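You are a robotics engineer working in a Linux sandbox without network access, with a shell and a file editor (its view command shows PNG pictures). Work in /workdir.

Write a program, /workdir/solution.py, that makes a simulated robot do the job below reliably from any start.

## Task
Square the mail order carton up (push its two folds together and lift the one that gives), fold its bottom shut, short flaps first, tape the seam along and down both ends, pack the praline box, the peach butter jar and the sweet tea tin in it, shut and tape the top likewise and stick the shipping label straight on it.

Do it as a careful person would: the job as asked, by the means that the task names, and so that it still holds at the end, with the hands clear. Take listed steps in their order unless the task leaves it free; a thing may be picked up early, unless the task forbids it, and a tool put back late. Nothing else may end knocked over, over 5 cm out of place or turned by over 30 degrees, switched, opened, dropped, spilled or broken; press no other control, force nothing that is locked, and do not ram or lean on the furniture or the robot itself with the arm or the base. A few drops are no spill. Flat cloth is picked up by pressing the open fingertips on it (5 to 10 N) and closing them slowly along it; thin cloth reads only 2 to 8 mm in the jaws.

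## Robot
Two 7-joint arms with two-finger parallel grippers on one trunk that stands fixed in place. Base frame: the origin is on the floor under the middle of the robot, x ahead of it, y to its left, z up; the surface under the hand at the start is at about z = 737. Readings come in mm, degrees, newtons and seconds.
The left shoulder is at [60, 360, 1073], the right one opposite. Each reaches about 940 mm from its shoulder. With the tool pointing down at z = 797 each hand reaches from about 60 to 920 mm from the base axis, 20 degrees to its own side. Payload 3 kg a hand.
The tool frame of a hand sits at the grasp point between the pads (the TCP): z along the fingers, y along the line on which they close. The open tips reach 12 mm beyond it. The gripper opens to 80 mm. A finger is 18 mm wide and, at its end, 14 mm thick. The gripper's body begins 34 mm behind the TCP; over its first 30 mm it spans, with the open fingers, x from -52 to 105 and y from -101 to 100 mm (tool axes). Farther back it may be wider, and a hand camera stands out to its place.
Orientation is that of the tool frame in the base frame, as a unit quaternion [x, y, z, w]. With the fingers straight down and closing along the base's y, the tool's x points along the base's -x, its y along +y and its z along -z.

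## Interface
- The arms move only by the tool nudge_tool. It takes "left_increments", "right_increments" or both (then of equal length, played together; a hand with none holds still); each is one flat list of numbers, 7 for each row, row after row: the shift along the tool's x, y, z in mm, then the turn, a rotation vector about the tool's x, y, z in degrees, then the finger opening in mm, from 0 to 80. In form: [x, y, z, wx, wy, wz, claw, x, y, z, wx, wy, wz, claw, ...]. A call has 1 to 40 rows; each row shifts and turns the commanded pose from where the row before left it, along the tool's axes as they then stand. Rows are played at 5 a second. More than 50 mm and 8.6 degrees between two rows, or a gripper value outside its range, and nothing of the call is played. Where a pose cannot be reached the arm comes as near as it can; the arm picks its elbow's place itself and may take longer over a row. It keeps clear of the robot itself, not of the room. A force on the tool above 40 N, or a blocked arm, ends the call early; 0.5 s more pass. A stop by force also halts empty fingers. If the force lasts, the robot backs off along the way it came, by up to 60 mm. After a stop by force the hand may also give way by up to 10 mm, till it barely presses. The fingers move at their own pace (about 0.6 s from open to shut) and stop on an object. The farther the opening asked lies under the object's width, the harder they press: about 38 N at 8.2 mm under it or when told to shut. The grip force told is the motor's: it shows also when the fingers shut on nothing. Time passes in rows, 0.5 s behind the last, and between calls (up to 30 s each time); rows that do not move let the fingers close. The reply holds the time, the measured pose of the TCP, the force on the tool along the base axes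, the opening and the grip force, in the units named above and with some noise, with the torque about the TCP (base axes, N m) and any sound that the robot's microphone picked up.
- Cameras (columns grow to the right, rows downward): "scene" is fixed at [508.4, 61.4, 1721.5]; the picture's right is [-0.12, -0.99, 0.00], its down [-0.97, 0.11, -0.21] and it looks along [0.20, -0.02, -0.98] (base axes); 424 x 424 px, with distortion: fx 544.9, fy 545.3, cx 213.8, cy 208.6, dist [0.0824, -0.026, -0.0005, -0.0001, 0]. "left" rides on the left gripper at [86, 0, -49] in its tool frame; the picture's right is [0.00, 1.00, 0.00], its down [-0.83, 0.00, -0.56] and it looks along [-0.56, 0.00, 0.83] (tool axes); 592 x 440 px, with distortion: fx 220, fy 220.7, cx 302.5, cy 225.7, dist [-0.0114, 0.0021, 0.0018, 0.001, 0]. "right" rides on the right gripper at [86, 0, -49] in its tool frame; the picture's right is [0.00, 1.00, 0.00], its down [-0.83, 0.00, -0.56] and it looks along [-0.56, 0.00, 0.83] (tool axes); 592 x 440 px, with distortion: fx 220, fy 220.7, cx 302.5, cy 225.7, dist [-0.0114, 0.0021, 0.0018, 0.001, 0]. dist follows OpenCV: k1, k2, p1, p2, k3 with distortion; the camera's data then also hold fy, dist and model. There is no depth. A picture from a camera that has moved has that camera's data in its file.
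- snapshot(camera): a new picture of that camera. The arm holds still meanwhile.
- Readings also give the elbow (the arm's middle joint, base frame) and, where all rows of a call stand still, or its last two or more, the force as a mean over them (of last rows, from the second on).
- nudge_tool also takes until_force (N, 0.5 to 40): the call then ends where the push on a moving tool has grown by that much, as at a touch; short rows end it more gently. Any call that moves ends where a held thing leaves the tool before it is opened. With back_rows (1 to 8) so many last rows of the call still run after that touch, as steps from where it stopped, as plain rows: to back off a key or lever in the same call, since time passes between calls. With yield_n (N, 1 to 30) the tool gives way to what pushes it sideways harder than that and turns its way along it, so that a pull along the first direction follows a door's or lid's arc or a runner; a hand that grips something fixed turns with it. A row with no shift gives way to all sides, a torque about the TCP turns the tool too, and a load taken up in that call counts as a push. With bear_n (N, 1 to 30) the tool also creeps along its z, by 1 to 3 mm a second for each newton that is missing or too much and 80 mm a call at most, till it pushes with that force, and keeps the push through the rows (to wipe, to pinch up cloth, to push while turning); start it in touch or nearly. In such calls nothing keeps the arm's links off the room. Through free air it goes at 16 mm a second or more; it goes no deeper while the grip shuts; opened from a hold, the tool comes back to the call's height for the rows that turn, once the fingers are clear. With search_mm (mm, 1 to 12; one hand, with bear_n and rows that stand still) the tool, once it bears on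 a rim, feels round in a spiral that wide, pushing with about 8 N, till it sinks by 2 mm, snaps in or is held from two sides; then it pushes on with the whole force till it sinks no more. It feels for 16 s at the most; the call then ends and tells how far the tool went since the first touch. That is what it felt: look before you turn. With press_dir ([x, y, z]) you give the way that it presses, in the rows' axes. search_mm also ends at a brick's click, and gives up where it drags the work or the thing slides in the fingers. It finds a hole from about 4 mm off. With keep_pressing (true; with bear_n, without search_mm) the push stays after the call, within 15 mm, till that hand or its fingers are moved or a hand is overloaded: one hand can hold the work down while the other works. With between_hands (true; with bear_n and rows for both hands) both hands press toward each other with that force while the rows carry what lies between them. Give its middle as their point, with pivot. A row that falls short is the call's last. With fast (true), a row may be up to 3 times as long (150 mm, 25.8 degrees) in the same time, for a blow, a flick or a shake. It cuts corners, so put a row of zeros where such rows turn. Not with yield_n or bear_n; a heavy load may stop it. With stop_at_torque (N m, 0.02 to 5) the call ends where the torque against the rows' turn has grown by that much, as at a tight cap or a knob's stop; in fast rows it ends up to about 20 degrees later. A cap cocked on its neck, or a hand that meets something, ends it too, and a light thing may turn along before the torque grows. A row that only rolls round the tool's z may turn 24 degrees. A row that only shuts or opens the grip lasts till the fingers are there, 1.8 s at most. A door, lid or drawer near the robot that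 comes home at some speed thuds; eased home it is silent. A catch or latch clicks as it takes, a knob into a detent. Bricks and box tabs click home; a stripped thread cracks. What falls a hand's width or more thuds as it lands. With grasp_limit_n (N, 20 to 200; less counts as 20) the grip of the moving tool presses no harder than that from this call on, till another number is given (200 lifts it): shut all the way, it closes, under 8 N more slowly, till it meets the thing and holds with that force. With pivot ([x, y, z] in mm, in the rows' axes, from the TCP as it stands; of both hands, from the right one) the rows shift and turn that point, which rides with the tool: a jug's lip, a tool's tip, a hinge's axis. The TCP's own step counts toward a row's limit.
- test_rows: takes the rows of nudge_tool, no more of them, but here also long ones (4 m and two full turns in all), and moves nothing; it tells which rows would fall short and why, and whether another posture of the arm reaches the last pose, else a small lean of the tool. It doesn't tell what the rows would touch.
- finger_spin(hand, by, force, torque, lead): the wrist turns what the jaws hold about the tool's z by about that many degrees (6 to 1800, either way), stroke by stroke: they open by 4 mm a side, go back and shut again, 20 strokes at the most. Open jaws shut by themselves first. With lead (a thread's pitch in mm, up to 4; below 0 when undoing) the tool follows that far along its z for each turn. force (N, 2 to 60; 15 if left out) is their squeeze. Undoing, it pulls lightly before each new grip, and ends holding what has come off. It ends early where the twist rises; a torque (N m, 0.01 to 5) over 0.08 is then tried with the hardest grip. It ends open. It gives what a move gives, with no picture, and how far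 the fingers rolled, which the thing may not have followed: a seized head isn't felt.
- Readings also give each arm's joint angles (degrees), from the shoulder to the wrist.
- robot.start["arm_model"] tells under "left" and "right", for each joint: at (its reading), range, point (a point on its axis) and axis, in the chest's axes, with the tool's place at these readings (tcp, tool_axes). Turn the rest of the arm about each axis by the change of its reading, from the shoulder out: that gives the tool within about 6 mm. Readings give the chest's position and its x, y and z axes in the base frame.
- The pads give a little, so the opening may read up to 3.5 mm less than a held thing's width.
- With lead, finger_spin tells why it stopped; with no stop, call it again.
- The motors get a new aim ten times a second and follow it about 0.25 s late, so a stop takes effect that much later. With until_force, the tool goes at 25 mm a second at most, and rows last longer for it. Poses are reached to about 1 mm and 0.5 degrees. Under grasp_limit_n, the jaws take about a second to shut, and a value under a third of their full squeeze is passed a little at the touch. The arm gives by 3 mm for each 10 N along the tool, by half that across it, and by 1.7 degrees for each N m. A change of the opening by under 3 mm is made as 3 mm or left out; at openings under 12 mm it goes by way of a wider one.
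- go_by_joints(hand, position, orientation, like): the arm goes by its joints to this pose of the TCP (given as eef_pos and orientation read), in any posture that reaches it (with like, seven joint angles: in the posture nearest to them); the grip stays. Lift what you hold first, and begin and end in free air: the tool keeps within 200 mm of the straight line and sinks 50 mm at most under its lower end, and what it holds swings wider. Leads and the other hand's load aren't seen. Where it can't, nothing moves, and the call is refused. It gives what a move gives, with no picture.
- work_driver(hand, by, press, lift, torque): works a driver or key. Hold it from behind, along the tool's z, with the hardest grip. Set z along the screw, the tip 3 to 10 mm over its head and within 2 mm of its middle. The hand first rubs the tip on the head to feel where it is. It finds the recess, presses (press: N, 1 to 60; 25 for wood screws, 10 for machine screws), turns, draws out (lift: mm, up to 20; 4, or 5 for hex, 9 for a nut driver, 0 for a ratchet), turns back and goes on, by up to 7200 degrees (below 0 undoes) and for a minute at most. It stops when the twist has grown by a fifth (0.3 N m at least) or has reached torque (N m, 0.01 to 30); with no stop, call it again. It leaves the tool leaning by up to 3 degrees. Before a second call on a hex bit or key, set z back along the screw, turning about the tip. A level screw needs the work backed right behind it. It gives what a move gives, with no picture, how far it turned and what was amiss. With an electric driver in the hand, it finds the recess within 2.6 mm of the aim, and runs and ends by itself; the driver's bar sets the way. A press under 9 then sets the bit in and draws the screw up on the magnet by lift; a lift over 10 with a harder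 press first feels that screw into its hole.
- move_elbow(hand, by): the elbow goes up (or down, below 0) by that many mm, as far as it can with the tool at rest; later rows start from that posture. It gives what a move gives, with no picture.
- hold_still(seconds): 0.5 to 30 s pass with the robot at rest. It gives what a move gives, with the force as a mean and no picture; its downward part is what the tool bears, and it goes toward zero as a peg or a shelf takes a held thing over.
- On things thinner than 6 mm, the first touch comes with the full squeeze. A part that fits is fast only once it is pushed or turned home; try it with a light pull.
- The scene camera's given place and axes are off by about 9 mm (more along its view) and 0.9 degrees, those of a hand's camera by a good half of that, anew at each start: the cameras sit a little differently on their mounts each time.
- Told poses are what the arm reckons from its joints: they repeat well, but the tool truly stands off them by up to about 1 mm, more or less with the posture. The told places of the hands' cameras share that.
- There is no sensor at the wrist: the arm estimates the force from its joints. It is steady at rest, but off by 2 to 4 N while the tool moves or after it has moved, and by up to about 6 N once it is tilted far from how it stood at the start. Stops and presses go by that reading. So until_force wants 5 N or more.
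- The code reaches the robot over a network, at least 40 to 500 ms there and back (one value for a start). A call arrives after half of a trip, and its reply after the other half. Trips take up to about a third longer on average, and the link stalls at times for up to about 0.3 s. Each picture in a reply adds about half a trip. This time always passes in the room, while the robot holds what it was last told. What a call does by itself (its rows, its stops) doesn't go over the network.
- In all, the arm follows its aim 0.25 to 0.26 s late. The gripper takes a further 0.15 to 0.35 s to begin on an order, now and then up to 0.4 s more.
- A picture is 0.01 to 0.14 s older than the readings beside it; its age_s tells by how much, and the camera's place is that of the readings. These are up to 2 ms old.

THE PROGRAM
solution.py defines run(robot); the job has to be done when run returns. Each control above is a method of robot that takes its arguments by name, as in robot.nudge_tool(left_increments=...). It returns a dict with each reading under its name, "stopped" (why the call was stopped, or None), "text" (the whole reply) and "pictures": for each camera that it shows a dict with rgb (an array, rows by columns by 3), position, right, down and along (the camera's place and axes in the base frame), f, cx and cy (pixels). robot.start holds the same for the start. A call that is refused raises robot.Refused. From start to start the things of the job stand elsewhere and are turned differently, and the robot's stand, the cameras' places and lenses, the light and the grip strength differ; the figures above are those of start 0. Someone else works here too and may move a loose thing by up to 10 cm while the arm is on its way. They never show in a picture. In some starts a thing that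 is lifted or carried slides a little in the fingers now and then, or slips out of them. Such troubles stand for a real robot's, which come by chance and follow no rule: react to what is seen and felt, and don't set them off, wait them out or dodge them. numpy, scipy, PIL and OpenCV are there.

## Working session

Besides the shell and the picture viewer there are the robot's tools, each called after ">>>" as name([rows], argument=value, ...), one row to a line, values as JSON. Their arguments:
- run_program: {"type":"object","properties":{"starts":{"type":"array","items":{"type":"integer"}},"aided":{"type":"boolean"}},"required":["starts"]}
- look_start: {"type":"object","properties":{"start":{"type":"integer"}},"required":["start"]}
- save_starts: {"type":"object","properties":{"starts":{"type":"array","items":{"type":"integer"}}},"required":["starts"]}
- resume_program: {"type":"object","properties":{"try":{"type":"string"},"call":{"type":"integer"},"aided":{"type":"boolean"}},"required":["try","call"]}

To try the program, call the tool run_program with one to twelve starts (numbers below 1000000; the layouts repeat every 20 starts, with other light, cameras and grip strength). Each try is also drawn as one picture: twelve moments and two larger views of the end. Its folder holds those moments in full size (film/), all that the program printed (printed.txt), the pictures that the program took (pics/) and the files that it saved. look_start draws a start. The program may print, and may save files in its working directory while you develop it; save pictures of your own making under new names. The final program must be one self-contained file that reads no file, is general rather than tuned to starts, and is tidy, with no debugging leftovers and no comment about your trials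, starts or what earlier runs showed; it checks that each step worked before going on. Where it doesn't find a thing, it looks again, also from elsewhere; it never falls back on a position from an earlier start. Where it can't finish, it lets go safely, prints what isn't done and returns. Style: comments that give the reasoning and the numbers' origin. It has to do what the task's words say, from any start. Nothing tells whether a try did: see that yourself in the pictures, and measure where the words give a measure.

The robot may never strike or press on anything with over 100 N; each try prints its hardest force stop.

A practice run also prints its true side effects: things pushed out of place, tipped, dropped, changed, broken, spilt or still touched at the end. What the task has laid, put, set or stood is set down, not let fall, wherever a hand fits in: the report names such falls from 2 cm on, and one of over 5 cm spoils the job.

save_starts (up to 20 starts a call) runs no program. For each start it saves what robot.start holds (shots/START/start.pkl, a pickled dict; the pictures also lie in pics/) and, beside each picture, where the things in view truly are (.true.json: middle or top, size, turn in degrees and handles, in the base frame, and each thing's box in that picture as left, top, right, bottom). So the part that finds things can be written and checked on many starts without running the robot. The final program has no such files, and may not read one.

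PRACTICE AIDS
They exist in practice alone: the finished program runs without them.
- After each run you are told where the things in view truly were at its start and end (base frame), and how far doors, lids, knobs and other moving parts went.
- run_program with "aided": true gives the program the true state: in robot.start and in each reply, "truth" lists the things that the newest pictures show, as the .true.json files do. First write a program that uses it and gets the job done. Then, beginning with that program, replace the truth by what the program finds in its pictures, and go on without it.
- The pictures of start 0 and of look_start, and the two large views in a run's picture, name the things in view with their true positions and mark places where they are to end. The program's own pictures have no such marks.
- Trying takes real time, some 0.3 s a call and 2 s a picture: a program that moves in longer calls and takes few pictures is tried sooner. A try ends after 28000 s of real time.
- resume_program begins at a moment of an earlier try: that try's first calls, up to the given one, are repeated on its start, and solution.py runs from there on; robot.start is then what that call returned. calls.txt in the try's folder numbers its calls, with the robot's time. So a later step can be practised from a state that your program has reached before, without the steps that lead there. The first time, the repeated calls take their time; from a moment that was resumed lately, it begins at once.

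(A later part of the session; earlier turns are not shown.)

```bash
cd /workdir; sed -n 420,840p prog/40_job.py
```

```text
    def nearer_hand(self):
        return LEFT if self.box(HALF_LENGTH, 0, 0)[1] > 0 else RIGHT

    def crease_short_flap(self, hand, which, aside, orientation):
        """Fold a short flap a little past flat by its edge; it then rests at about 50 degrees."""
        flap, start = self.box.flap(which, aside), self.box.angles[which]

        def pressing(angle):
            R = turn(self.box.ey, -np.interp(angle, [0, 50], [8, 0]) if which == FAR else 0) @ orientation
            return tip_at(flap.by_edge(angle), R, 0, -np.sign(R[2, 0]))

        self.move({hand: [pressing(start).raised(90), pressing(start).raised(15)]})
        self.move({hand: pressing(start)}, 4)
        self.move({hand: [pressing(a) for a in steps(start, 100, 3.5)]})
        self.arms.wait(2)
        self.move({hand: [pressing(a) for a in (80, 65, 50)] + [pressing(48).raised(25)]}, 10)
        self.move({hand: pressing(48).raised(70)})

    def fold_short_bottom_flaps(self):
        """The empty carton is too light to be pushed sideways, so its flaps are steered by their
        edges from above, or held in a pinch."""
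        hand = self.nearer_hand()
        for which in (NEAR, FAR):
            if self.box.angles[which] < FOLDED:
                # The palm goes between the long flaps; the lean lifts the camera over one of them.
                self.crease_short_flap(hand, which, -hand * 28, leaning(self.box.shifted(0, 0, -hand * 8), hand, 25, camera=-1))
                self.check_short_flap(which)

    def check_short_flap(self, which):
        if self.see_box((self.box.angles | {which: 48}).values()).angles[which] < FOLDED:
            raise Trouble(f"the {which} flap does not stay folded")

    def fold_long_bottom_flaps(self):
        box, hand = self.box, self.nearer_hand()
        other = -hand

        def pinching(angle, x=-94):
            return Pose(box.flap(other, x).point(angle, 38), axes(box.ex, box.flap(other).along(angle)))

        def on_short_flaps(y, height):
            return tip_at(box(0, hand * y, box.hinge + height), leaning(box.shifted(0, 0, -hand * 5), hand, 19, camera=-1), 80, -1)

        def on_long_flap(which, angle):
            overlap = np.interp(angle, [20, 60, 90], [5, 3, 4])
            # While the second flap still stands, the palm has to lie along it.
            R = axes(-UP, -box.ex) if which == hand else leaning(box.shifted(0, 0, -hand * 18), hand, 0, camera=-1)
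            return tip_at(box.flap(which).point(angle, FLAP, SKIN * sin(angle)) - overlap * UP, R)

        def crease(which, start):
            self.move({hand: [on_long_flap(which, a) for a in steps(start, 90, 4)]})
            self.arms.wait(3)
            self.move({hand: [on_long_flap(which, a) for a in (80, 70, 60, 50)] + [on_long_flap(which, 48).raised(45)]}, 12)

        halfway = Pose(box(-180, other * 200, box.hinge + 80), axes(0.7 * box.ex - UP + 0.5 * other * box.ey, UP), 36)
        start = box.angles[other]
        if start < FOLDED:
            # One hand holds both short flaps down until the other has rolled a long flap over
            # them, and then takes that flap over.
            self.move({other: [halfway, pinching(start, -150)], hand: on_short_flaps(-10, 130)})
            self.move({other: pinching(start), hand: on_short_flaps(-10, 60)}, 12)
            if not self.arms.grip(other, 30, 1.5, 6):
                raise Trouble("the long flap is not in the fingers")
            self.move({hand: on_short_flaps(-10, -3)}, 5)
            self.move({other: [pinching(a) for a in steps(start, 42, 5)]})
            self.move({hand: [on_short_flaps(-5, 15), on_short_flaps(5, 55), on_short_flaps(5, 90).opened(0)]}, 8)
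            self.move({other: [pinching(46), pinching(50)]})
            self.move({hand: [on_long_flap(other, 49).raised(45), on_long_flap(other, 49).raised(10)]})
            self.move({hand: on_long_flap(other, 49)}, 3)
            self.arms.release(other, 12)
            self.move({other: pinching(50, -150)}, 10)
            self.move({other: [pinching(0, -190), halfway.raised(30).opened(80)]})
            crease(other, 49)
        start = box.angles[hand]
        self.move({hand: on_long_flap(hand, start).raised(25)}, 20)
        self.move({hand: on_long_flap(hand, start)}, 4)
        crease(hand, start)
        self.move({hand: self.arms.aim[hand].raised(60)})
        self.check_folded()

    def check_folded(self):
        angles = self.see_box((80, 80, 46, 46)).angles
        if min(angles[LEFT], angles[RIGHT]) < FOLDED or min(angles[NEAR], angles[FAR]) < 55:
            raise Trouble("the flaps do not lie in their order")

    def spread_top(self):
        """Bend the long flaps and the near one outward, to let the palm down to the rim."""
        box = self.box

        def long_flaps(angles, lift=0):
            paths = {}
            for hand in BOTH:
                R = leaning(box, hand, 15)
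                paths[hand] = [tip_at(box.flap(hand).from_inside(a, R[:, 2], -2 * FINGER_HALF * R[:, 0]), R, 30, 1).raised(lift) for a in angles]
            return paths

        start = 10 + max(0, box.angles[LEFT], box.angles[RIGHT])
        self.move(long_flaps([start], 60))
        self.move(long_flaps([start]), 20)
        self.move(long_flaps(steps(start, -120, 7)))
        self.arms.wait(3)
        self.move(long_flaps((-90, -70, -50)), 10)
        self.move(long_flaps([-50], 90))
        box = self.see_box((0, 0, -66, -66))

        def near_flap(angle):
            point = box.flap(NEAR, -30).from_inside(angle, -UP, 28 * box.ex) + 14 * box.ex
            return tip_at(point, leaning(box, RIGHT, 15), 0, 1)

        start = box.angles[NEAR] + 12
        self.move({LEFT: [self.on_rim(25).raised(110), self.on_rim(25).raised(18)], RIGHT: [near_flap(start).raised(70), near_flap(start)]}, 25)
        self.arms.press(LEFT, self.on_rim(25), 15)
        self.move({RIGHT: [near_flap(a) for a in steps(start, -105, 6)]})
        self.arms.wait(3)
        self.move({RIGHT: [near_flap(a) for a in (-85, -63, -42)] + [near_flap(-42).raised(90)]})
        self.move({LEFT: self.on_rim(25).raised(130)})
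        angles = self.see_box(SPREAD).angles
        if max(angles[NEAR], angles[LEFT], angles[RIGHT]) > -35:
            raise Trouble("the top flaps do not stay spread")

    def on_rim(self, x):
        """The left hand on the left wall's rim, to pin the carton while a flap is pushed."""
        return tip_at(self.box(x, 75, self.box.top + 7), leaning(self.box, LEFT, 13), 80, 1)

    def fold_near_top_flap(self):
        """It is spread outward, so it is pushed up from outside while the carton is pinned."""
        box = self.box

        def near_flap(angle):
            return box.flap(NEAR, -25).from_outside(angle, leaning(box, RIGHT, 15, np.interp(angle, [0, 90], [20, 0])))

        start = box.angles[NEAR]
        outside = near_flap(start).moved(-35 * box.ex)
        self.move({LEFT: [self.on_rim(42).raised(110), self.on_rim(42).raised(18)], RIGHT: [outside.raised(120), outside]}, 25)
        self.arms.press(LEFT, self.on_rim(42), 14)
        self.move({RIGHT: [near_flap(a) for a in steps(start, 70, 6)]})
        self.move({LEFT: [self.on_rim(42).raised(60), self.on_rim(42).moved(130 * UP + 80 * box.ey)]})
        self.move({RIGHT: [near_flap(a) for a in (80, 90, 100, 108)]})
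        self.arms.wait(3)
        self.move({RIGHT: [near_flap(a) for a in (90, 70, 50, 35)] + [near_flap(35).raised(80)]})

    def fold_short_top_flaps(self):
        if self.box.angles[NEAR] < FOLDED:
            self.fold_near_top_flap()
            self.check_short_flap(NEAR)
        if self.box.angles[FAR] < FOLDED:
            hand = self.nearer_hand()
            self.crease_short_flap(hand, FAR, hand * 15, leaning(self.box, hand, 12))
            self.check_short_flap(FAR)

    def fold_long_top_flaps(self):
        """The right hand holds both short flaps down until the left long flap lies on them."""
        box = self.box

        def long_flap(hand, angle):
            return box.flap(hand, -hand * 55).from_outside(angle, leaning(box, hand, 35))

        on_short_flaps = tip_at(box(-5, -25, box.hinge), leaning(box, RIGHT, 25), 80, 1)
        self.move({RIGHT: [on_short_flaps.raised(130), on_short_flaps.raised(75)], LEFT: self.parked(LEFT)})
        if box.angles[RIGHT] < 0:
            self.move({RIGHT: on_short_flaps.raised(-6)}, 8)
        for hand in BOTH:
            if hand == RIGHT:
                self.move({RIGHT: on_short_flaps.raised(70)}, 20)
            start = box.angles[hand] - 20
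            outside = long_flap(hand, start).moved(hand * 35 * box.ey)
            self.move({hand: [outside.raised(80), outside, long_flap(hand, start)]}, 25)
            self.move({hand: [long_flap(hand, a) for a in steps(start, 92, 6)] + [long_flap(hand, 90).raised(-6)]})
        self.arms.wait(6)
        self.move({hand: [long_flap(hand, a) for a in (75, 60, 45, 30)] + [long_flap(hand, 30).raised(80)] for hand in BOTH})
        self.check_folded()

    # ---------------------------------------------------------------------------------
    # Taping
    # ---------------------------------------------------------------------------------

    def hold_shut(self):
        """Press both long flaps down with the left hand, a finger on each, pitched back to leave
        room for the gun. It presses in the middle, or the tape's pull would tip the carton.

        The fingers come down outside the flaps' edges, for an edge sticks to a pad and then
        drags the carton aside."""
        box = self.box
        holding = tip_at(box(-10, 0, box.top), axes(-UP * cos(38) + box.ex * sin(38), UP), None, -1)
        wide = np.clip(2 * (HALF_WIDTH + 10 - FLAP * sin(min(box.angles[LEFT], box.angles[RIGHT]))), 64, 80)
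        self.move({LEFT: [Pose(box(-30, 30, box.top + 140), axes(-UP + 0.4 * box.ex - 0.2 * box.ey, box.ey), wide), holding.raised(75)]})
        self.move({LEFT: holding.raised(12)}, 6)
        self.move({LEFT: holding.raised(5).opened(52)}, 2)
        self.arms.press(LEFT, holding, 9)
        box = self.see_box((90, 90, 90, 90), [RIGHT])
        if abs(box.local(holding.p)[1]) > 8:
            raise Trouble("the fingers are not astride the seam")

    def tape(self):
        self.hold_shut()
        box, holding = self.box, self.arms.aim[LEFT]
        self.take(self.gun, lambda: (RIGHT, GUN_GRIP), 22, 200)
        self.gun_home = self.gun_home or self.gun.place
        start, home = (place.pose(GUN_GRIP).opened(0) for place in (self.gun.place, self.gun_home))
        self.move({RIGHT: start.raised(30), LEFT: holding}, 5)
        ready = Pose(box(20, -290, box.top + 110), home.R)
        self.move({RIGHT: [start.raised(90), ready]}, 20)
        self.lay_tape()
        self.move({RIGHT: [ready, home.raised(90)]}, 40, 6)
        self.move({RIGHT: home.raised(20)}, 16)
        self.put_down(RIGHT, home)
        self.gun.place, self.gun_home = self.gun_home, None
        self.move({RIGHT: self.over(home).opened(80)})
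        self.check_tape()

    def check_tape(self):
        """One camera looks back at the far wall, the other at the near one; both see the seam."""
        box, hand = self.box, self.nearer_hand()
        beyond = Pose(box(160, hand * 15, box.top + 50), axes(-UP * cos(25) + box.ex * sin(25), heading(box.yaw + hand * 25)), 80)
        views = self.arms.look({hand: [self.watching(hand), beyond.raised(60), beyond],
                                -hand: [self.watching(-hand), viewpoint(-hand, box(-60, 0, box.top), 150, 45, 260)]})
        self.move({hand: [beyond.raised(60), self.watching(hand)], -hand: self.watching(-hand)})
        bare = [part for part, support in box.tape_support(views).items() if support < 0.45]
        if bare:
            raise Trouble(f"no tape shows on the {' and the '.join(bare)}")

    def lay_tape(self):
        """Roll the tape up the far wall, along the seam and down the near wall, and cut it. It
        is heard to rip wherever it takes hold, and to snap when it is cut."""
        box, end = self.box, HALF_LENGTH + SKIN

        def gun(x, z, dip):
            return gun_at(box, x, box.top + z, dip)

        def touch_wall(side, z, dip):
            for gap in range(18, -4, -2):
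                self.move({RIGHT: gun(side * (end + gap), z, dip)}, 3)
                if "rip" in self.arms.heard:
                    break
            return side * (end + gap)

        self.move({RIGHT: [gun(end + 30, 60, 60).moved(-150 * box.ey), gun(end + 28, 30, 86)]}, 40, 6)
        self.move({RIGHT: gun(end + 26, -52, 86)}, 10)
        far = touch_wall(1, -52, 86)
        # Sideways the gun gives about 1.4 mm a newton, so it is led well into the wall.
        self.move({RIGHT: [gun(far - into, z, dip) for into, z, dip in ((3, -50, 86), (5, -42, 85), (6, -5, 81))]}, 3)
        self.move({RIGHT: [gun(far + 6, -2, 86), gun(far + 8, 8, 88), gun(end + 8, 16, 90), gun(end - 8, 16, 94)]}, 3)
        self.arms.press(RIGHT, gun(end - 8, 11, 94), 3)
        self.move({RIGHT: self.arms.aim[RIGHT].moved(-18 * box.ex)}, 5)
        if self.arms.pose(RIGHT).opening > self.arms.held[RIGHT] + 5:
            raise Trouble("the tape gun has caught on the carton")
        rolling = self.arms.aim[RIGHT].raised(self.arms.lag(RIGHT)[2] - 4)

        # The roller now keeps the flaps down; the left hand makes way and pins the carton at its side.
        beside = tip_at(box(-20, 58, box.top), leaning(box, LEFT, 35), 80, 1)
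        astride = self.arms.aim[LEFT]
        self.move({LEFT: [astride.raised(12), astride.moved(45 * UP - 30 * box.ex), astride.moved(box.R @ [-60, 120, 70]),
                          Pose(box(-70, 130, box.top + 70), axes(-UP + 0.4 * box.ex - 0.5 * box.ey, box.ey), 80),
                          beside.raised(40), beside.raised(8)]}, 25)
        self.arms.press(LEFT, beside, 9)
        self.move({RIGHT: [rolling, rolling.moved(-176 * box.ex)]}, 5)
        self.move({RIGHT: [gun(-end - 16 * sin(a), 16 * cos(a), 94 - 0.95 * a) for a in steps(0, 90, 15)] + [gun(-end - 20, -15, 6)]}, 10, 4)
        near = touch_wall(-1, -15, 6)
        self.move({RIGHT: [gun(near + 2, -25, 6), gun(near + 2, -54, 6)]}, 4)
        self.move({RIGHT: gun(near - 5, -54, 6)}, 3)
        # Raising the handle swings the blade, 26 mm from the roller's axle, against the tape.
        for dip, gap in ((40, 3), (50, 3), (55, 3), (60, 2), (64, 1), (68, -1), (70, -3)):
            self.move({RIGHT: gun(near - gap - max(0, 26 * cos(116 - dip) - 12), -54, dip)}, 40, 2)
            if "snap" in self.arms.heard:
                break
        self.move({RIGHT: gun(-end - 50, -58, dip)}, 4)
        self.move({RIGHT: gun(-end - 50, 60, dip)}, 20)
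        self.move({RIGHT: gun(-end, 80, dip).moved(-250 * box.ey), LEFT: beside.raised(120)})

    # ---------------------------------------------------------------------------------
    # Turning the carton over, packing, labelling
    # ---------------------------------------------------------------------------------

    def turn_over(self):
        """Turn the carton over between the fingertips of both hands. The wrists have to stay
        above the table, so it goes in two quarter turns, with a new hold while it rests on its
        end wall."""
        self.check_room()
        box = self.see_box((90, 90, 90, 90))

        def hold(way, gap, step):
            """way: (x, z, angle) of the point between the hands; gap: from the tips to the walls."""
            paths = {hand: [] for hand in BOTH}
            for (x, z, angle), hand in itertools.product(way, BOTH):
                tilt = 13 * cos(angle)      # lifts the wrists; from 17 degrees on the pads lose their hold
                R = turn(box.ey, angle) @ turn(box.ex, hand * tilt) @ axes(-hand * box.ey, -UP)
                paths[hand].append(tip_at(box(x, hand * (HALF_WIDTH + SKIN + gap + FINGER_HALF * abs(sin(tilt))), z), R, 40))
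            self.move(paths, step)

        def carry(way, step):
            hold(way, -7, step)             # a squeeze of 13 N
            if (self.arms.lag(LEFT) - self.arms.lag(RIGHT)) @ box.ey < 6:
                raise Trouble("the carton is not between the hands")

        self.move({hand: Pose(box(-60, hand * 130, 240), leaning(box, hand, 45), 40) for hand in BOTH})
        hold([(-60, 190, 0)], 25, 40)
        hold([(-60, 152, 0)], 12, 40)
        carry([(-60, 152, 0)], 3)
        carry([(-60, 190, 0)], 12)
        carry([(a - 60, 190 + min(1.1 * a, 47), a) for a in steps(0, 75, 15)], 20)
        carry([(32, 220, 90), (32, 175, 90)], 15)
        carry([(32, 164, 90)], 3)
        hold([(32, 164, 90), (-35, 146, 90)], 6, 10)
        carry([(-35, 146, 90)], 3)
        carry([(-35, 178, 90)] + [(0.8 * a - 107, 190, a) for a in steps(105, 180, 15)] + [(37, 103, 180)], 20)
        carry([(37, 91, 180)], 3)
        hold([(37, 91, 180)], 10, 5)
        self.move({hand: [Pose(box(0, hand * 130, 150), axes(-UP - 3 * hand * box.ey, UP), 30),
                          Pose(box(0, hand * 150, 260), axes(-UP - 0.7 * hand * box.ey, -box.ex))] for hand in BOTH})
        self.box = Carton(box, UPRIGHT)

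    def packing_pose(self, good, hand):
        box = self.box
        if good is self.praline:
            return Pose(box(36, 0, 72), axes(-UP, -box.ex))
        side = LEFT if good is self.tin else RIGHT
        height = FLOOR + (good.size[2] - 4) * cos(13) + 26 * sin(13)
        return Pose(box(-43, side * 33, height), axes(-UP * cos(13) - box.ex * sin(13), hand * box.ey))

    def pack_good(self, good):
        def choose():
            for hand, grasp in self.good_grasps(good, good.place, True):
                pose = good.place.pose(grasp)
                if self.arms.reaches(hand, [self.over(pose), pose]):
                    return hand, grasp
            raise Trouble(f"the {good.name} is out of reach")

        hand, grasp = self.take(good, choose, 47, 20)
        start, end = good.place.pose(grasp).opened(0), self.packing_pose(good, hand)
        self.move({hand: [start.raised(40), start.raised(160), start.raised(160)._replace(R=leaning(self.box, hand, 0)), end.raised(155)],
                   -hand: self.parked(-hand)}, 25)
        self.move({hand: end.raised(30)}, 15)
        self.put_down(hand, end.raised(1), leeway=18)
        for pose in (end.raised(170).opened(80), viewpoint(hand, end.p, 130, 5, 280)):
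            place, support = good.shape.find(self.arms.look({hand: pose}), self.table_z + FLOOR, Place(end.p, self.box.yaw))
            # The walls hide a part of its outline, so less support will do than on the table.
            if support > 0.6 * good.least_support and self.box.contains(place):
                self.on_table.remove(good)
                self.see_box()
                return
        raise Trouble(f"the {good.name} does not show in the carton")

    def pack(self):
        for good in self.goods:
            if good in self.on_table:
                self.pack_good(good)

    def peel_label(self):
        """Pinch the label's free end, which has no glue, and draw it up and back off the feeder."""
        for _ in range(4):
            before = self.label.place
            views = self.arms.look({LEFT: [self.parked(LEFT), viewpoint(LEFT, before(-20, 0, 75), 150, 50, 230)]})
            if not self.spot_thing(self.label, views, before):
                self.seek(self.label)
            elif np.linalg.norm(self.label.place.origin - before.origin) < 8:
                break
        else:
            raise Trouble("the label cannot be made out on its feeder")
        place = self.label.place
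        pinch = Pose(place(-46, 0, 84), axes(place.ex * cos(35) - UP * sin(35), place.ey), 40)
        self.move({LEFT: [pinch.moved(80 * UP - 40 * place.ex), pinch.moved(-40 * place.ex)]})
        self.move({LEFT: pinch}, 5)
        if not self.arms.grip(LEFT, 200, -1, 2):
            raise Trouble("the fingers do not shut on the label")
        self.move({LEFT: pinch.moved(66 * UP - 88 * place.ex).opened(0)}, 4)

    def label_skew(self):
        """Paper is too thin to be felt in the fingers, so the right camera checks that it hangs
        there, and at what angle."""
        tool = self.arms.pose(LEFT)

        def hanging(x):
            return HANGING_LABEL.posed(tool.p + tool.R @ [x[0], 0, x[1]], tool.R @ turn([0, 1, 0], x[2]) @ turn([1, 0, 0], x[3]))

        for azimuth in (75, 95):
            views = self.arms.look({RIGHT: viewpoint(RIGHT, tool.backed(-60).p, azimuth, 60, 260)})
            x, support = max((refine(views, hanging, [0, 0, skew, droop], [2, 2, 2, 3]) for skew in (-10, 0, 10) for droop in (0, 10)),
                             key=lambda fit: fit[1])
            if support > 0.35:
                return x[2]
        raise Trouble("the label is not in the fingers")

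    def stick_label(self):
        """Set the label's far end on the carton, swing the rest down about it and dab it fast.
        As on the instruction sheet it lies lengthwise beside the seam."""
        box = self.see_box((90, 90, 90, 90))
        self.peel_label()
        middle = Place(box(0, -33, box.top), box.yaw)

        def laying(angle, skew=0):
            # The first 28 mm of the label follow the fingers, the other 78 mm lean on its far end.
            R = axes(box.ex * cos(50) - UP * sin(50), box.ey) @ turn([0, 1, 0], -skew)
            return Pose(middle(55 - 78 * cos(angle) - 28 * cos(50), 0, 78 * sin(angle) + 28 * sin(50)), R)

        def dabbing(x):
            return tip_at(middle(x, 0, -4), leaning(box, LEFT, 0))      # 7 N

        aside = self.parked(RIGHT).moved(-80 * box.ey)
        self.move({LEFT: [self.arms.aim[LEFT].raised(90), laying(59).raised(27)], RIGHT: aside}, 20)
        skew = self.label_skew()
        skew = skew if abs(skew) > 6 else 0                             # the picture tells it to 3 degrees
        self.move({LEFT: laying(59, skew).raised(27), RIGHT: aside})
        self.move({LEFT: laying(59, skew)}, 5)
        self.move({LEFT: [laying(a, skew) for a in steps(59, 1, 5)]})
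        self.arms.release(LEFT, 14)
        self.move({LEFT: laying(1, skew).backed(25)}, 3)
        self.move({LEFT: [dabbing(0).raised(60), dabbing(39).raised(20)]})
        self.move({LEFT: [dabbing(x).raised(h) for x in (39, 13, -13, -39) for h in (16, 4, 0, 0, 0, 16)]}, 9)
        self.move({LEFT: dabbing(0).raised(100)})

    def check_label(self):
        box = self.see_box()
        views = [self.arms.picture(hand) for hand in BOTH]
        top = Place(box(0, 0, box.top), box.yaw)
        place, support = STUCK_LABEL.find(views, top.origin[2], top)
        paper = place.origin + patch(-45, 45, -28, 28, 0) @ place.R.T
        if support < 0.4 or max(view.sample(view.tint(grey), paper).mean() for view in views) < 0.5:
            raise Trouble("the label does not show on the carton")
        if abs(wrap(place.yaw - box.yaw, 180)) > 5:
            raise Trouble("the label is crooked")
```

```bash
cd /workdir; cat prog/90_run.py prog/dev.py; cat prog/35_things.py
```

```text
STEPS = (("find the things", Job.survey),
         ("make room for the carton", Job.make_room),
         ("open the carton", Job.open_carton),
         ("square it up", Job.square_carton),
         ("stand it up", Job.stand_carton_up),
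         ("see it stand bottom up", Job.see_box),
         ("fold the short bottom flaps", Job.fold_short_bottom_flaps),
         ("fold the long bottom flaps", Job.fold_long_bottom_flaps),
         ("tape the bottom", Job.tape),
         ("turn the carton over", Job.turn_over),
         ("see it stand upright", Job.see_box),
         ("spread the top flaps", Job.spread_top),
         ("pack the goods", Job.pack),
         ("fold the short top flaps", Job.fold_short_top_flaps),
         ("fold the long top flaps", Job.fold_long_top_flaps),
         ("tape the top", Job.tape),
         ("stick the label on", Job.stick_label),
         ("see the label sit straight", Job.check_label))
ATTEMPTS = 4


def attempt(job, task, step, mishaps):
    """Do a step; after a mishap, take stock and do it again. Tells whether it got done."""
    for count in range(ATTEMPTS):
        try:
            if count:
                job.recover()
            step(job)
            return True
        except mishaps as mishap:
            print(f"Trying to {task}: {mishap}.")
    return False


def run(robot):
    job, mishaps = Job(robot), (Trouble, robot.Refused)
    for index, (task, step) in enumerate(STEPS):
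        if not attempt(job, task, step, mishaps):
            print("Not done:", "; ".join(task for task, _ in STEPS[index:]))
            try:
                job.back_off()
            except mishaps as mishap:
                print(f"The hands could not be drawn clear: {mishap}.")
            return
    print("The parcel is packed, taped and labelled.")


# ---------------------------------------------------------------- development only
import pickle, traceback, base64, zlib, time
SGN=1; LOG=open('log.txt','w')
def log(*a):
    print(*[np.round(x,1).tolist() if isinstance(x,(np.ndarray,float)) else x for x in a],file=LOG,flush=True)
class Spy:
    def __init__(s,robot,n):
        s.r=robot; s.start=robot.start; s.Refused=robot.Refused; s.n=n; s.truth={}; s.hist=[]; s.job=None; s.last={}; s.npic=0; s.take(robot.start)
    def take(s,r):
        s.now={t['name'].replace('mail order carton ','').replace('mail order ',''):t for t in r.get('truth',[])}; s.truth.update(s.now)
    def state(s):
        T=s.now; g=lambda k:('%.0f'%T[k]['now'] if k in T else '?')
        if not T: return ''
        o='w%s'%g('left wall')
        for e in('bottom','top'): o+=' %s[%s]'%(e[0],' '.join(g(f'{w} {e} flap') for w in('left','right','front','back')))
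        if 'inside' in T: o+=' in%s y%.0f'%(np.int_(T['inside']['top']).tolist(),T['inside']['yaw'])
        return o
    def events(s,r,where):
        # in-hand slides and things that move by themselves
        if 'left_eef_pos' not in r: return
        for k,t in s.now.items():
            if not any(x in k for x in('praline','jar','tin','gun','feeder','shipping')): continue
            c=np.array(t['centre']); key=k,0
            for h in BOTH:
                n=NAME[h]; p=np.array(r[n+'_eef_pos'])
                if r[n+'_grip_force']>8 and np.linalg.norm(c-p)<70: c=(c-p)@Rotation.from_quat(r[n+'_orientation']).as_matrix(); key=k,h; break
            old=s.last.get(k)
            if old and old[0]==key:
                if np.linalg.norm(c-old[1])<(4 if 'ship' not in k else 30): continue
                log('!!',s.n,where,k,'in hand' if key[1] else 'moved',c-old[1],'tilt',t.get('tilt'))
            s.last[k]=key,c
    def __getattr__(s,name):
        def f(**k):
            r=getattr(s.r,name)(**k); s.n+=1; s.take(r)
            st=[x for x in traceback.extract_stack()[:-1] if hasattr(Job,x.name)]
            where=f'{st[-1].name}:{st[-1].lineno}' if st else ''
            if name=='snapshot': s.npic+=1
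            elif name=='test_rows':
                if any('fall short' in x for x in r): log(f'#{s.n}',where,r['text'][:200])
            else:
                o=f"#{s.n} {where} {name[:2]} t{r['time_s']:.0f} "
                for h in BOTH:
                    n=NAME[h]; o+=f"{n[0]}{np.int_(np.round(np.array(r[n+'_eef_pos'])-s.job.arms.aim[h].p)).tolist()}F{np.int_(np.round(r[n+'_contact_force'])).tolist()}w{r[n+'_grip_width']:.0f} "
                ex={k[:28]:str(v)[:110] for k,v in r.items() if not(k.startswith(('left_','right_','chest','stopped in')) or 'joints allow' in k or k in('stops so far','text','time_s','truth','pictures','arm_model')) and v}
                log((o+s.state()).replace(', ',','),ex or '')
            s.events(r,where)
            s.hist.append((s.n,where,name,{k:v for k,v in r.items() if k!='pictures'}))
            return r
        return f
def run(robot):
    first,n0,state=pickle.loads(zlib.decompress(base64.b64decode(RESUME))) if RESUME else (0,0,None)
    spy=Spy(robot,n0); job=spy.job=Job(spy); shots=[]; fits=[]; stages={}
    def pk(p): return None if p is None else (type(p).__name__,{k:v for k,v in vars(p).items()})
    def unpk(d):
        if d is None: return None
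        p=object.__new__(globals()[d[0]]); vars(p).update(d[1]); return p
    things=('praline','jar','tin','gun','label'); places=('flat','edge','spot','tube','box','gun_home')
    if state:
        job.table_z=state['z']; job.arms.mounts=state['mounts']
        job.bare=state.get('bare')
        for k in places: setattr(job,k,unpk(state.get(k)))
        for k in things: getattr(job,k).place=unpk(state[k])
        job.on_table=[getattr(job,k) for k in state['on']]
    pic=Arms.picture
    def picture(s,hand):
        v=pic(s,hand); v.index=len(shots)
        if not MOCK: shots.append(dict(hand=hand,tool=tuple(v.tool),mount=s.mounts[hand],call=spy.n,truth=spy.now,pic=dict(position=v.told_position,right=v.told_axes[:,0],down=v.told_axes[:,1],along=v.told_axes[:,2],f=v.focal[0],fy=v.focal[1],cx=v.middle[0],cy=v.middle[1],dist=v.dist)))
        return v
    Arms.picture=picture
    def truth_of(views):
        T={}
        for v in views: T.update(shots[v.index]['truth'])
        return T
    def wrapfit(cls,name):
        old=getattr(cls,name)
        def f(s,views,*a,**k):
            t=time.time(); p,sup=old(s,views,*a,**k); T=truth_of(views); o=''
            if cls is Carton:
                o=f"c{p.corner:.0f} {[round(x) for x in p.angles.values()]}"
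                if 'inside' in T:
                    w=next((T[k]['now'] for k in('left wall','right wall') if k in T),90); mid=np.array(T['inside']['top'])+np.sign(cos(T['inside']['yaw']))*SGN*71.7*cos(w)*p.ex; e=p.local(mid)[:2]; o+=f" err{np.round(e,1).tolist()} {wrap(T['inside']['yaw']-p.yaw,180):.1f}"
                    spy.now=T; o+=' '+spy.state()
                    if CHEAT and (np.linalg.norm(e)>4 or sup<.25):
                        p=Carton(Place([*mid[:2],p.origin[2]],wrap(T['inside']['yaw'],180)),s.hinge,s.angles.values()); o+=f' CHEAT s{sup:.2f}'; sup=1
            elif cls is Tube:
                o=f"a{p.angle:.1f}"
                if 'carton' in T: o+=f" err{np.round(p.local(np.array(T['carton']['centre']))[:2],1).tolist()} {wrap(T['carton']['yaw']+90-p.yaw):.1f} wall {T.get('left wall',T.get('right wall',{})).get('now')}"
            nm=cls.__name__ if cls is not Shape else next((k for k in things if getattr(job,k).shape is s),'shape')
            if nm in things:
                t_=next((v for k_,v in T.items() if getattr(job,nm).name in k_),None)
                if t_: o=f"err{np.round(p.local(np.array(t_['centre']))[:2],1).tolist()} {wrap(t_['yaw']-p.yaw,90):.1f} tilt{t_['tilt']}"
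            log('  FIT',nm,[v.index for v in views],p.origin,float(p.yaw),f's{sup:.2f}',o,f'{time.time()-t:.1f}s')
            fits.append(dict(kind=nm,views=[v.index for v in views],guess=pk(s) if cls is not Shape else None,args=[pk(x) if isinstance(x,Place) else x for x in a],got=pk(p),sup=sup,stage=stage))
            return p,sup
        setattr(cls,name,f)
    ts=Carton.tape_support
    def tape_support(s,views):
        r={'m':1} if MOCK else ts(s,views); log('  TAPE',[v.index for v in views],[round(float(x),2) for x in r.values()]); return r
    Carton.tape_support=tape_support
    if MOCK: MOCK(globals(),job)
    else: wrapfit(Carton,'fitted'); wrapfit(Tube,'fitted'); wrapfit(Shape,'find')
    def save(key):
        stages[key]=(stage,spy.n,dict(z=job.table_z,bare=job.bare,mounts=job.arms.mounts,on=[k for k in things if getattr(job,k) in job.on_table],**{k:pk(getattr(job,k)) for k in places},**{k:pk(getattr(job,k).place) for k in things}))
        pickle.dump(dict(stages=stages),open('dev.pkl','wb'))
    def tb(e): return [f'{x.name}:{x.lineno}' for x in traceback.extract_tb(e.__traceback__)][1:]
    def spied(f):
        def g(job):
            try: f(job)
            except (Trouble,robot.Refused) as e:
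                log('== TROUBLE',repr(e)[:120],tb(e))
                if 100+stage not in stages: save(100+stage)
                if MOCK: raise RuntimeError
                raise
        return g
    Job.recover=spied(Job.recover); skew=Job.label_skew
    def label_skew(s):
        x=0 if MOCK else skew(s); log('  SKEW',float(x)); return x
    Job.label_skew=label_skew
    try:
        for stage in range(first,min(LAST+1,len(STEPS)-bool(MOCK))):
            save(stage); task,step=STEPS[stage]
            log('== STAGE',stage,step.__name__,'call',spy.n)
            if not attempt(job,task,spied(step),(Trouble,robot.Refused)): log('== GAVE UP',task); job.back_off(); break
        else: log('== DONE')
    except Exception as e:
        log('== FAILED',repr(e)[:200],tb(e))
    pickle.dump(dict(hist=spy.hist,shots=shots,fits=fits,stages=stages,mounts=job.arms.mounts),open('dev.pkl','wb'))


# ======================================================================================
# The things of the job (sizes as measured in calibrated pictures)
# ======================================================================================

def patch(x0, x1, y0, y1, z):
    return table_grid(steps(x0, x1, 5), steps(y0, y1, 5), z).reshape(-1, 3)


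def standing(length, width, height):
    return block((-length / 2, length / 2), (-width / 2, width / 2), (0, height))


class Thing:
    """Something on the table: how it looks, the room it takes, and where it was last seen."""

    def __init__(self, name, shape, bodies, least_support):
        self.name, self.shape, self.bodies, self.least_support = name, shape, bodies, least_support
        self.size = 2 * bodies[0].half
        self.place = None

    def solids(self, place=None):
        place = place or self.place
        return [body.posed(place.origin, place.R) for body in self.bodies]


def praline_box():
    body = standing(95, 50, 40)
    shape = Shape([rectangle(-47.5, 47.5, -25, 25, 40)], np.arange(0, 180, 4.5),
                  [(green, patch(-40, 40, -18, 18, 35))], figure(body.edges(), [body]))
    return Thing("praline box", shape, [body], 0.35)


def tea_tin():
    can, lid = standing(47.2, 47.2, 58), block((-24.7, 24.7), (-24.7, 24.7), (58, 65))
    shape = Shape([rectangle(-24.7, 24.7, -24.7, 24.7, 65)], np.arange(0, 90, 4.5),
                  [(red, patch(-20, 20, -20, 20, 15)), (gold, patch(-20, 20, -20, 20, 65))],
                  figure(can.edges() + lid.edges(), [can, lid]))
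    return Thing("sweet tea tin", shape, [standing(51, 51, 67)], 0.3)


def butter_jar():
    shape = Shape([circle(0, 0, 65, 21.5)], [0], [(gold, patch(-14, 14, -14, 14, 65))])
    return Thing("peach butter jar", shape, [standing(50, 50, 66)], 0.4)


def tape_gun():
    """It lies on its side: x runs from the handle over the roll to the roller."""
    shape = Shape([circle(37.3, 9.1, 53.6, 53.8), circle(37.3, 9.1, 53.6, 37.5), circle(142.3, -50.8, 54.8, 11.8),
                   rectangle(-150, -24, -27, -7, 45)], np.arange(-90, 91, 2),
                  [(red, patch(-145, -30, -24, -10, 40)), (red, patch(15, 60, -14, 32, 53))])
    return Thing("tape gun", shape, [block((-17, 91), (-45, 63), (0, 58)), block((-153, -17), (-28, -6), (0, 47)),
                                     block((91, 155), (-63, -20), (0, 58))], 0.4)


def roller_offset(view, middle, across):
    """How far the gun's roller (24 mm thick, 52 mm wide) shows aside of and above this point,
    and the support of that fit. Its outline is its two rims and its lower side."""
    ray = unit(middle - view.position)
    below = unit(np.cross(across, ray))
    arc = [12 * (below * cos(a) - ray * sin(a)) for a in steps(5, 110, 7)]
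    points, tangents, _ = figure([[p + 26 * across for p in arc[::-1]] + [p - 26 * across for p in arc]], spacing=3)
    offsets = np.array(list(itertools.product(steps(-12, 30, 0.5), steps(-24, 12, 0.5))))
    support = view.support(middle + (offsets @ [across, UP])[:, None] + points, tangents, narrow=True).mean(1)
    return offsets[support.argmax()], support.max()


def label_on_feeder():
    """x runs along the label, from its free end into the feeder."""
    shape = Shape([rectangle(-52, 52, -34, 34, 75), [(-20, -59, 74), (87, -59, 74), (87, 59, 74), (-20, 59, 74)]],
                  np.arange(-75, 76, 3), [(grey, patch(-45, 45, -28, 28, 75))])
    return Thing("shipping label", shape, [block((-29, 90), (-60, 60), (0, 75)), block((-53, -29), (-34, 34), (66, 76))], 0.4)


HANGING_LABEL = figure([[(-34, 0, 15), (-34, 0, 104), (34, 0, 104), (34, 0, 15)]])      # in the tool frame
STUCK_LABEL = Shape([rectangle(-52, 52, -34, 34, 0)], np.arange(-90, 90, 3), [(grey, patch(-45, 45, -28, 28, 0))])

# The flat carton: x runs along its folds, away from the robot. The slots between its flaps are
# its clearest marks and count twice.
FLAT_CARTON = Shape([[(-120, 170, 8), (120, 170, 8), (120, 30, 13), (120, -170, 11),
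                      (-120, -170, 11), (-120, 30, 13), (-120, 170, 8)]]
                    + 2 * [[(s * 52, y, 12), (s * 120, y, 12)] for s in BOTH for y in (28, 32)], np.arange(-45, 46))

# The table's front edge: wood behind it, none before it.
TABLE_EDGE = Shape([[(0, -300, 0), (0, 300, 0)]], np.arange(-16, 16.1, 0.8),
                   [(wood, patch(8, 18, -300, 300, 0)), (lambda *hsv: ~wood(*hsv), patch(-25, -15, -300, 300, 0))])


# ======================================================================================
# The opened carton. Standing, its x runs along the seam, away from the robot.
# ======================================================================================

HALF_LENGTH, HALF_WIDTH = 102, 71.7     # from its middle to the middle of the board
SKIN = 1.75                             # half the board's thickness
FLOOR = 4 * SKIN                        # two layers of flaps
FLAP = 70
BOTTOM_UP, UPRIGHT = 172, 103           # height of the long flaps' hinges in the two stances
NEAR, FAR = "near", "far"               # the short flaps; the long ones are LEFT and RIGHT
FLAPS = (NEAR, FAR, LEFT, RIGHT)        # their angles: 0 upright, 90 shut, below 0 spread
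FOLDED = 28                             # a flap that was pressed shut springs back to 40 or 50
SPREAD = (-55, 0, -66, -66)             # how they rest while the carton is packed


@functools.cache
def board(half_width, height, hinged):
    """A panel that stands on its y axis and faces x; a flap shows no edge at its hinge."""
    rim = [(-half_width, 0), (-half_width, height), (half_width, height), (half_width, 0)]
    lines = [[(x, y, z) for y, z in rim + ([] if hinged else rim[:1])] for x in (-SKIN, SKIN)]
    return figure(lines, [block((-SKIN, SKIN), (-half_width, half_width), (0, height))], 7)


def carton_parts(hinge, corner, angles=None):
    """The figures of the four walls and, with angles, of the four upper flaps, about the
    carton's middle. corner is the angle between its walls: 90 when it is square."""
    across = HALF_WIDTH * heading(corner)
    sides = [(s * HALF_LENGTH * heading(0), corner - 90 * s, HALF_WIDTH, hinge - 2 * SKIN) for s in (-1, 1)]
    sides += [(s * across, 90 * s, HALF_LENGTH, hinge) for s in BOTH]
    walls, flaps = [], []
    for i, (middle, facing, half_width, height) in enumerate(sides):
        R = Place(middle, facing).R
        walls.append(board(half_width + SKIN, hinge if angles is None else height, False).posed(middle, R))
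        if angles is not None:
            c, s = cos(angles[i]), sin(angles[i])
            flaps.append(board(half_width - 3, FLAP, True).posed(middle + height * UP, R @ [[c, 0, -s], [0, 1, 0], [s, 0, c]]))
    return walls + flaps


class Flap:
    """Where the fingers have to be to work a flap."""

    def __init__(self, hinge, out):
        self.hinge, self.out = hinge, out

    def along(self, angle):
        return UP * cos(angle) - self.out * sin(angle)

    def face(self, angle):
        return self.out * cos(angle) + UP * sin(angle)

    def point(self, angle, radius, off=0):
        return self.hinge + radius * self.along(angle) + off * self.face(angle)

    def by_edge(self, angle):
        """The point for fingertips that steer the flap by pressing on its free edge. That pins
        the light carton to the table; 5 mm of overlap make about 10 N."""
        return self.point(angle, FLAP - np.interp(angle, [20, 60], [5, 0]), SKIN)

    def from_outside(self, angle, R):
        """The pose of shut fingers that lie against the outer face, 17 mm in from the edge."""
        along, face, fingers = self.along(angle), self.face(angle), (finger_points(0) - TIP * UP) @ R.T
        depth = (fingers @ face)[fingers @ along <= 17].min()
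        return tip_at(self.point(angle, FLAP - 17, SKIN - depth), R)

    def from_inside(self, angle, down, behind):
        """The point for a finger's leading edge against the inner face, 14 mm past the flap's
        edge. down: the finger's direction; behind: from its leading to its trailing edge."""
        edge, inward = self.point(angle, FLAP, -SKIN), -self.face(angle)
        point = edge + 14 * (down if inward @ down > 0 else -self.along(angle))
        return point + inward * max(0, -inward @ (point + behind - edge))


class Carton(Place):
    """The standing carton as last seen."""

    def __init__(self, place, hinge, angles=(0, 0, 0, 0), corner=90):
        super().__init__(place.origin, place.yaw)
        self.hinge, self.corner, self.angles = hinge, corner, dict(zip(FLAPS, angles))
        self.top = hinge + SKIN

    def figure(self):
        return joined(carton_parts(self.hinge, self.corner, list(self.angles.values()))).posed(self.origin, self.R)

    def contains(self, place):
        return all(abs(self.local(place.origin)[:2]) < [HALF_LENGTH, HALF_WIDTH])

    def flap(self, which, aside=0):
        """A flap, to be worked so far aside of its middle (along the carton's x or y)."""
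        if which in BOTH:
            return Flap(self(aside, which * HALF_WIDTH, self.hinge), which * self.ey)
        s = 1 if which == FAR else -1
        return Flap(self(s * HALF_LENGTH, aside, self.hinge - 2 * SKIN), s * self.ex)

    def tape_support(self, views):
        """For each stretch of the 48 mm tape, how well the best view shows its two edges."""
        end = HALF_LENGTH + SKIN
        body = block((2 - end, end - 2), (-HALF_WIDTH, HALF_WIDTH), (-self.top, -2))
        offsets = np.array([(x, y, 0) for x in steps(-4, 4, 2) for y in steps(-12, 12, 1)]) @ self.R.T
        supports = {}
        for part, line in (("far end", [(end, -8), (end, -38)]), ("seam's far half", [(95, 0), (0, 0)]),
                           ("seam's near half", [(0, 0), (-95, 0)]), ("near end", [(-end, -8), (-end, -38)])):
            edges = figure([[(x, y, z) for x, z in line] for y in (-24, 24)], [body], 3)
            points, tangents, blocks = edges.posed(self(0, 0, self.top), self.R)
            supports[part] = max((view.support(offsets[:, None] + points, tangents) * view.sees(points, blocks)).mean(1).max()
                                 for view in views)
        return supports

    def fitted(self, views, reach, leeway):
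        """The carton as the views show it, sought up to reach mm and, for its flaps, leeway
        degrees from this one, and the support of that fit. Given the carton's place each flap's
        angle can be sought by itself, so a plain grid search is affordable."""
        shifts, yaws = steps(-reach, reach, 4), steps(-reach / 3, reach / 3, 2)
        offsets = np.array([(x, y, 0) for x in shifts for y in shifts])
        angles = [self.angles[which] for which in FLAPS]
        parts = carton_parts(self.hinge, self.corner, angles)

        def votes(part, others):
            """The support for a part at every yaw and offset."""
            points, _, blocks = joined([part, *others]).posed(self.origin, self.R)
            total = np.zeros((len(yaws), len(offsets)))
            for view in views:
                seen = np.flatnonzero(view.sees(points[:len(part.points)], blocks))[::2]
                for i, yaw in enumerate(yaws if len(seen) else ()):
                    R = turn(UP, self.yaw + yaw)
                    total[i] += (view.support(self.origin + offsets[:, None] + part.points[seen] @ R.T,
                                              part.tangents[seen] @ R.T) - 0.1).sum(1)
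            return total

        swings = steps(-leeway, leeway, 4)
        swung = [carton_parts(self.hinge, self.corner, np.add(angles, swing)) for swing in swings]
        flaps = np.array([[votes(other[i], parts[:i] + parts[i + 1:]) for other in swung] for i in range(4, 8)])
        total = votes(joined(parts[:4]), parts[4:]) + flaps.max(1).sum(0)
        i, j = np.unravel_index(total.argmax(), total.shape)
        start = [*(self.origin + offsets[j])[:2], self.yaw + yaws[i], self.corner, *(angles + swings[flaps[:, :, i, j].argmax(1)])]

        def carton(x):
            return Carton(Place([x[0], x[1], self.origin[2]], x[2]), self.hinge, x[4:], x[3])

        x, support = refine(views, lambda x: carton(x).figure(), start, [2, 2, 1, 2, 3, 3, 3, 3])
        return carton(x), support


class Tube(Place):
    """The carton lying on a long wall (about the origin), its open ends along x. angle is how
    far its short walls have risen: they lean to the right below 90."""

    def __init__(self, place, angle):
        super().__init__(place.origin, place.yaw)
        self.angle = angle

    def figure(self):
        middle = self(-120.5, -HALF_WIDTH * cos(self.angle), SKIN + HALF_WIDTH * sin(self.angle))
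        return joined(carton_parts(241, 180 - self.angle)).posed(middle, np.column_stack([self.ey, UP, self.ex]))

    def fitted(self, views):
        """The tube as the views show it, and the support of that fit."""
        offsets = np.array([(x, y, 0) for x in steps(-24, 24, 4) for y in steps(-24, 24, 4)])
        found = []
        for yaw, angle in itertools.product(steps(-8, 8, 2), steps(max(6, self.angle - 24), self.angle + 24, 2)):
            points, tangents, blocks = Tube(self.shifted(0, 0, yaw), angle).figure()
            seen = [np.flatnonzero(view.sees(points, blocks))[::2] for view in views]
            votes = sum((view.support(offsets[:, None] + points[s], tangents[s]) - 0.1).sum(1) for view, s in zip(views, seen))
            found.append((votes.max(), *(self.origin + offsets[votes.argmax()])[:2], self.yaw + yaw, angle))

        def tube(x):
            return Tube(Place([x[0], x[1], self.origin[2]], x[2]), x[3])

        x, support = refine(views, lambda x: tube(x).figure(), max(found)[1:], [2, 2, 1, 1.5])
        return tube(x), support
```

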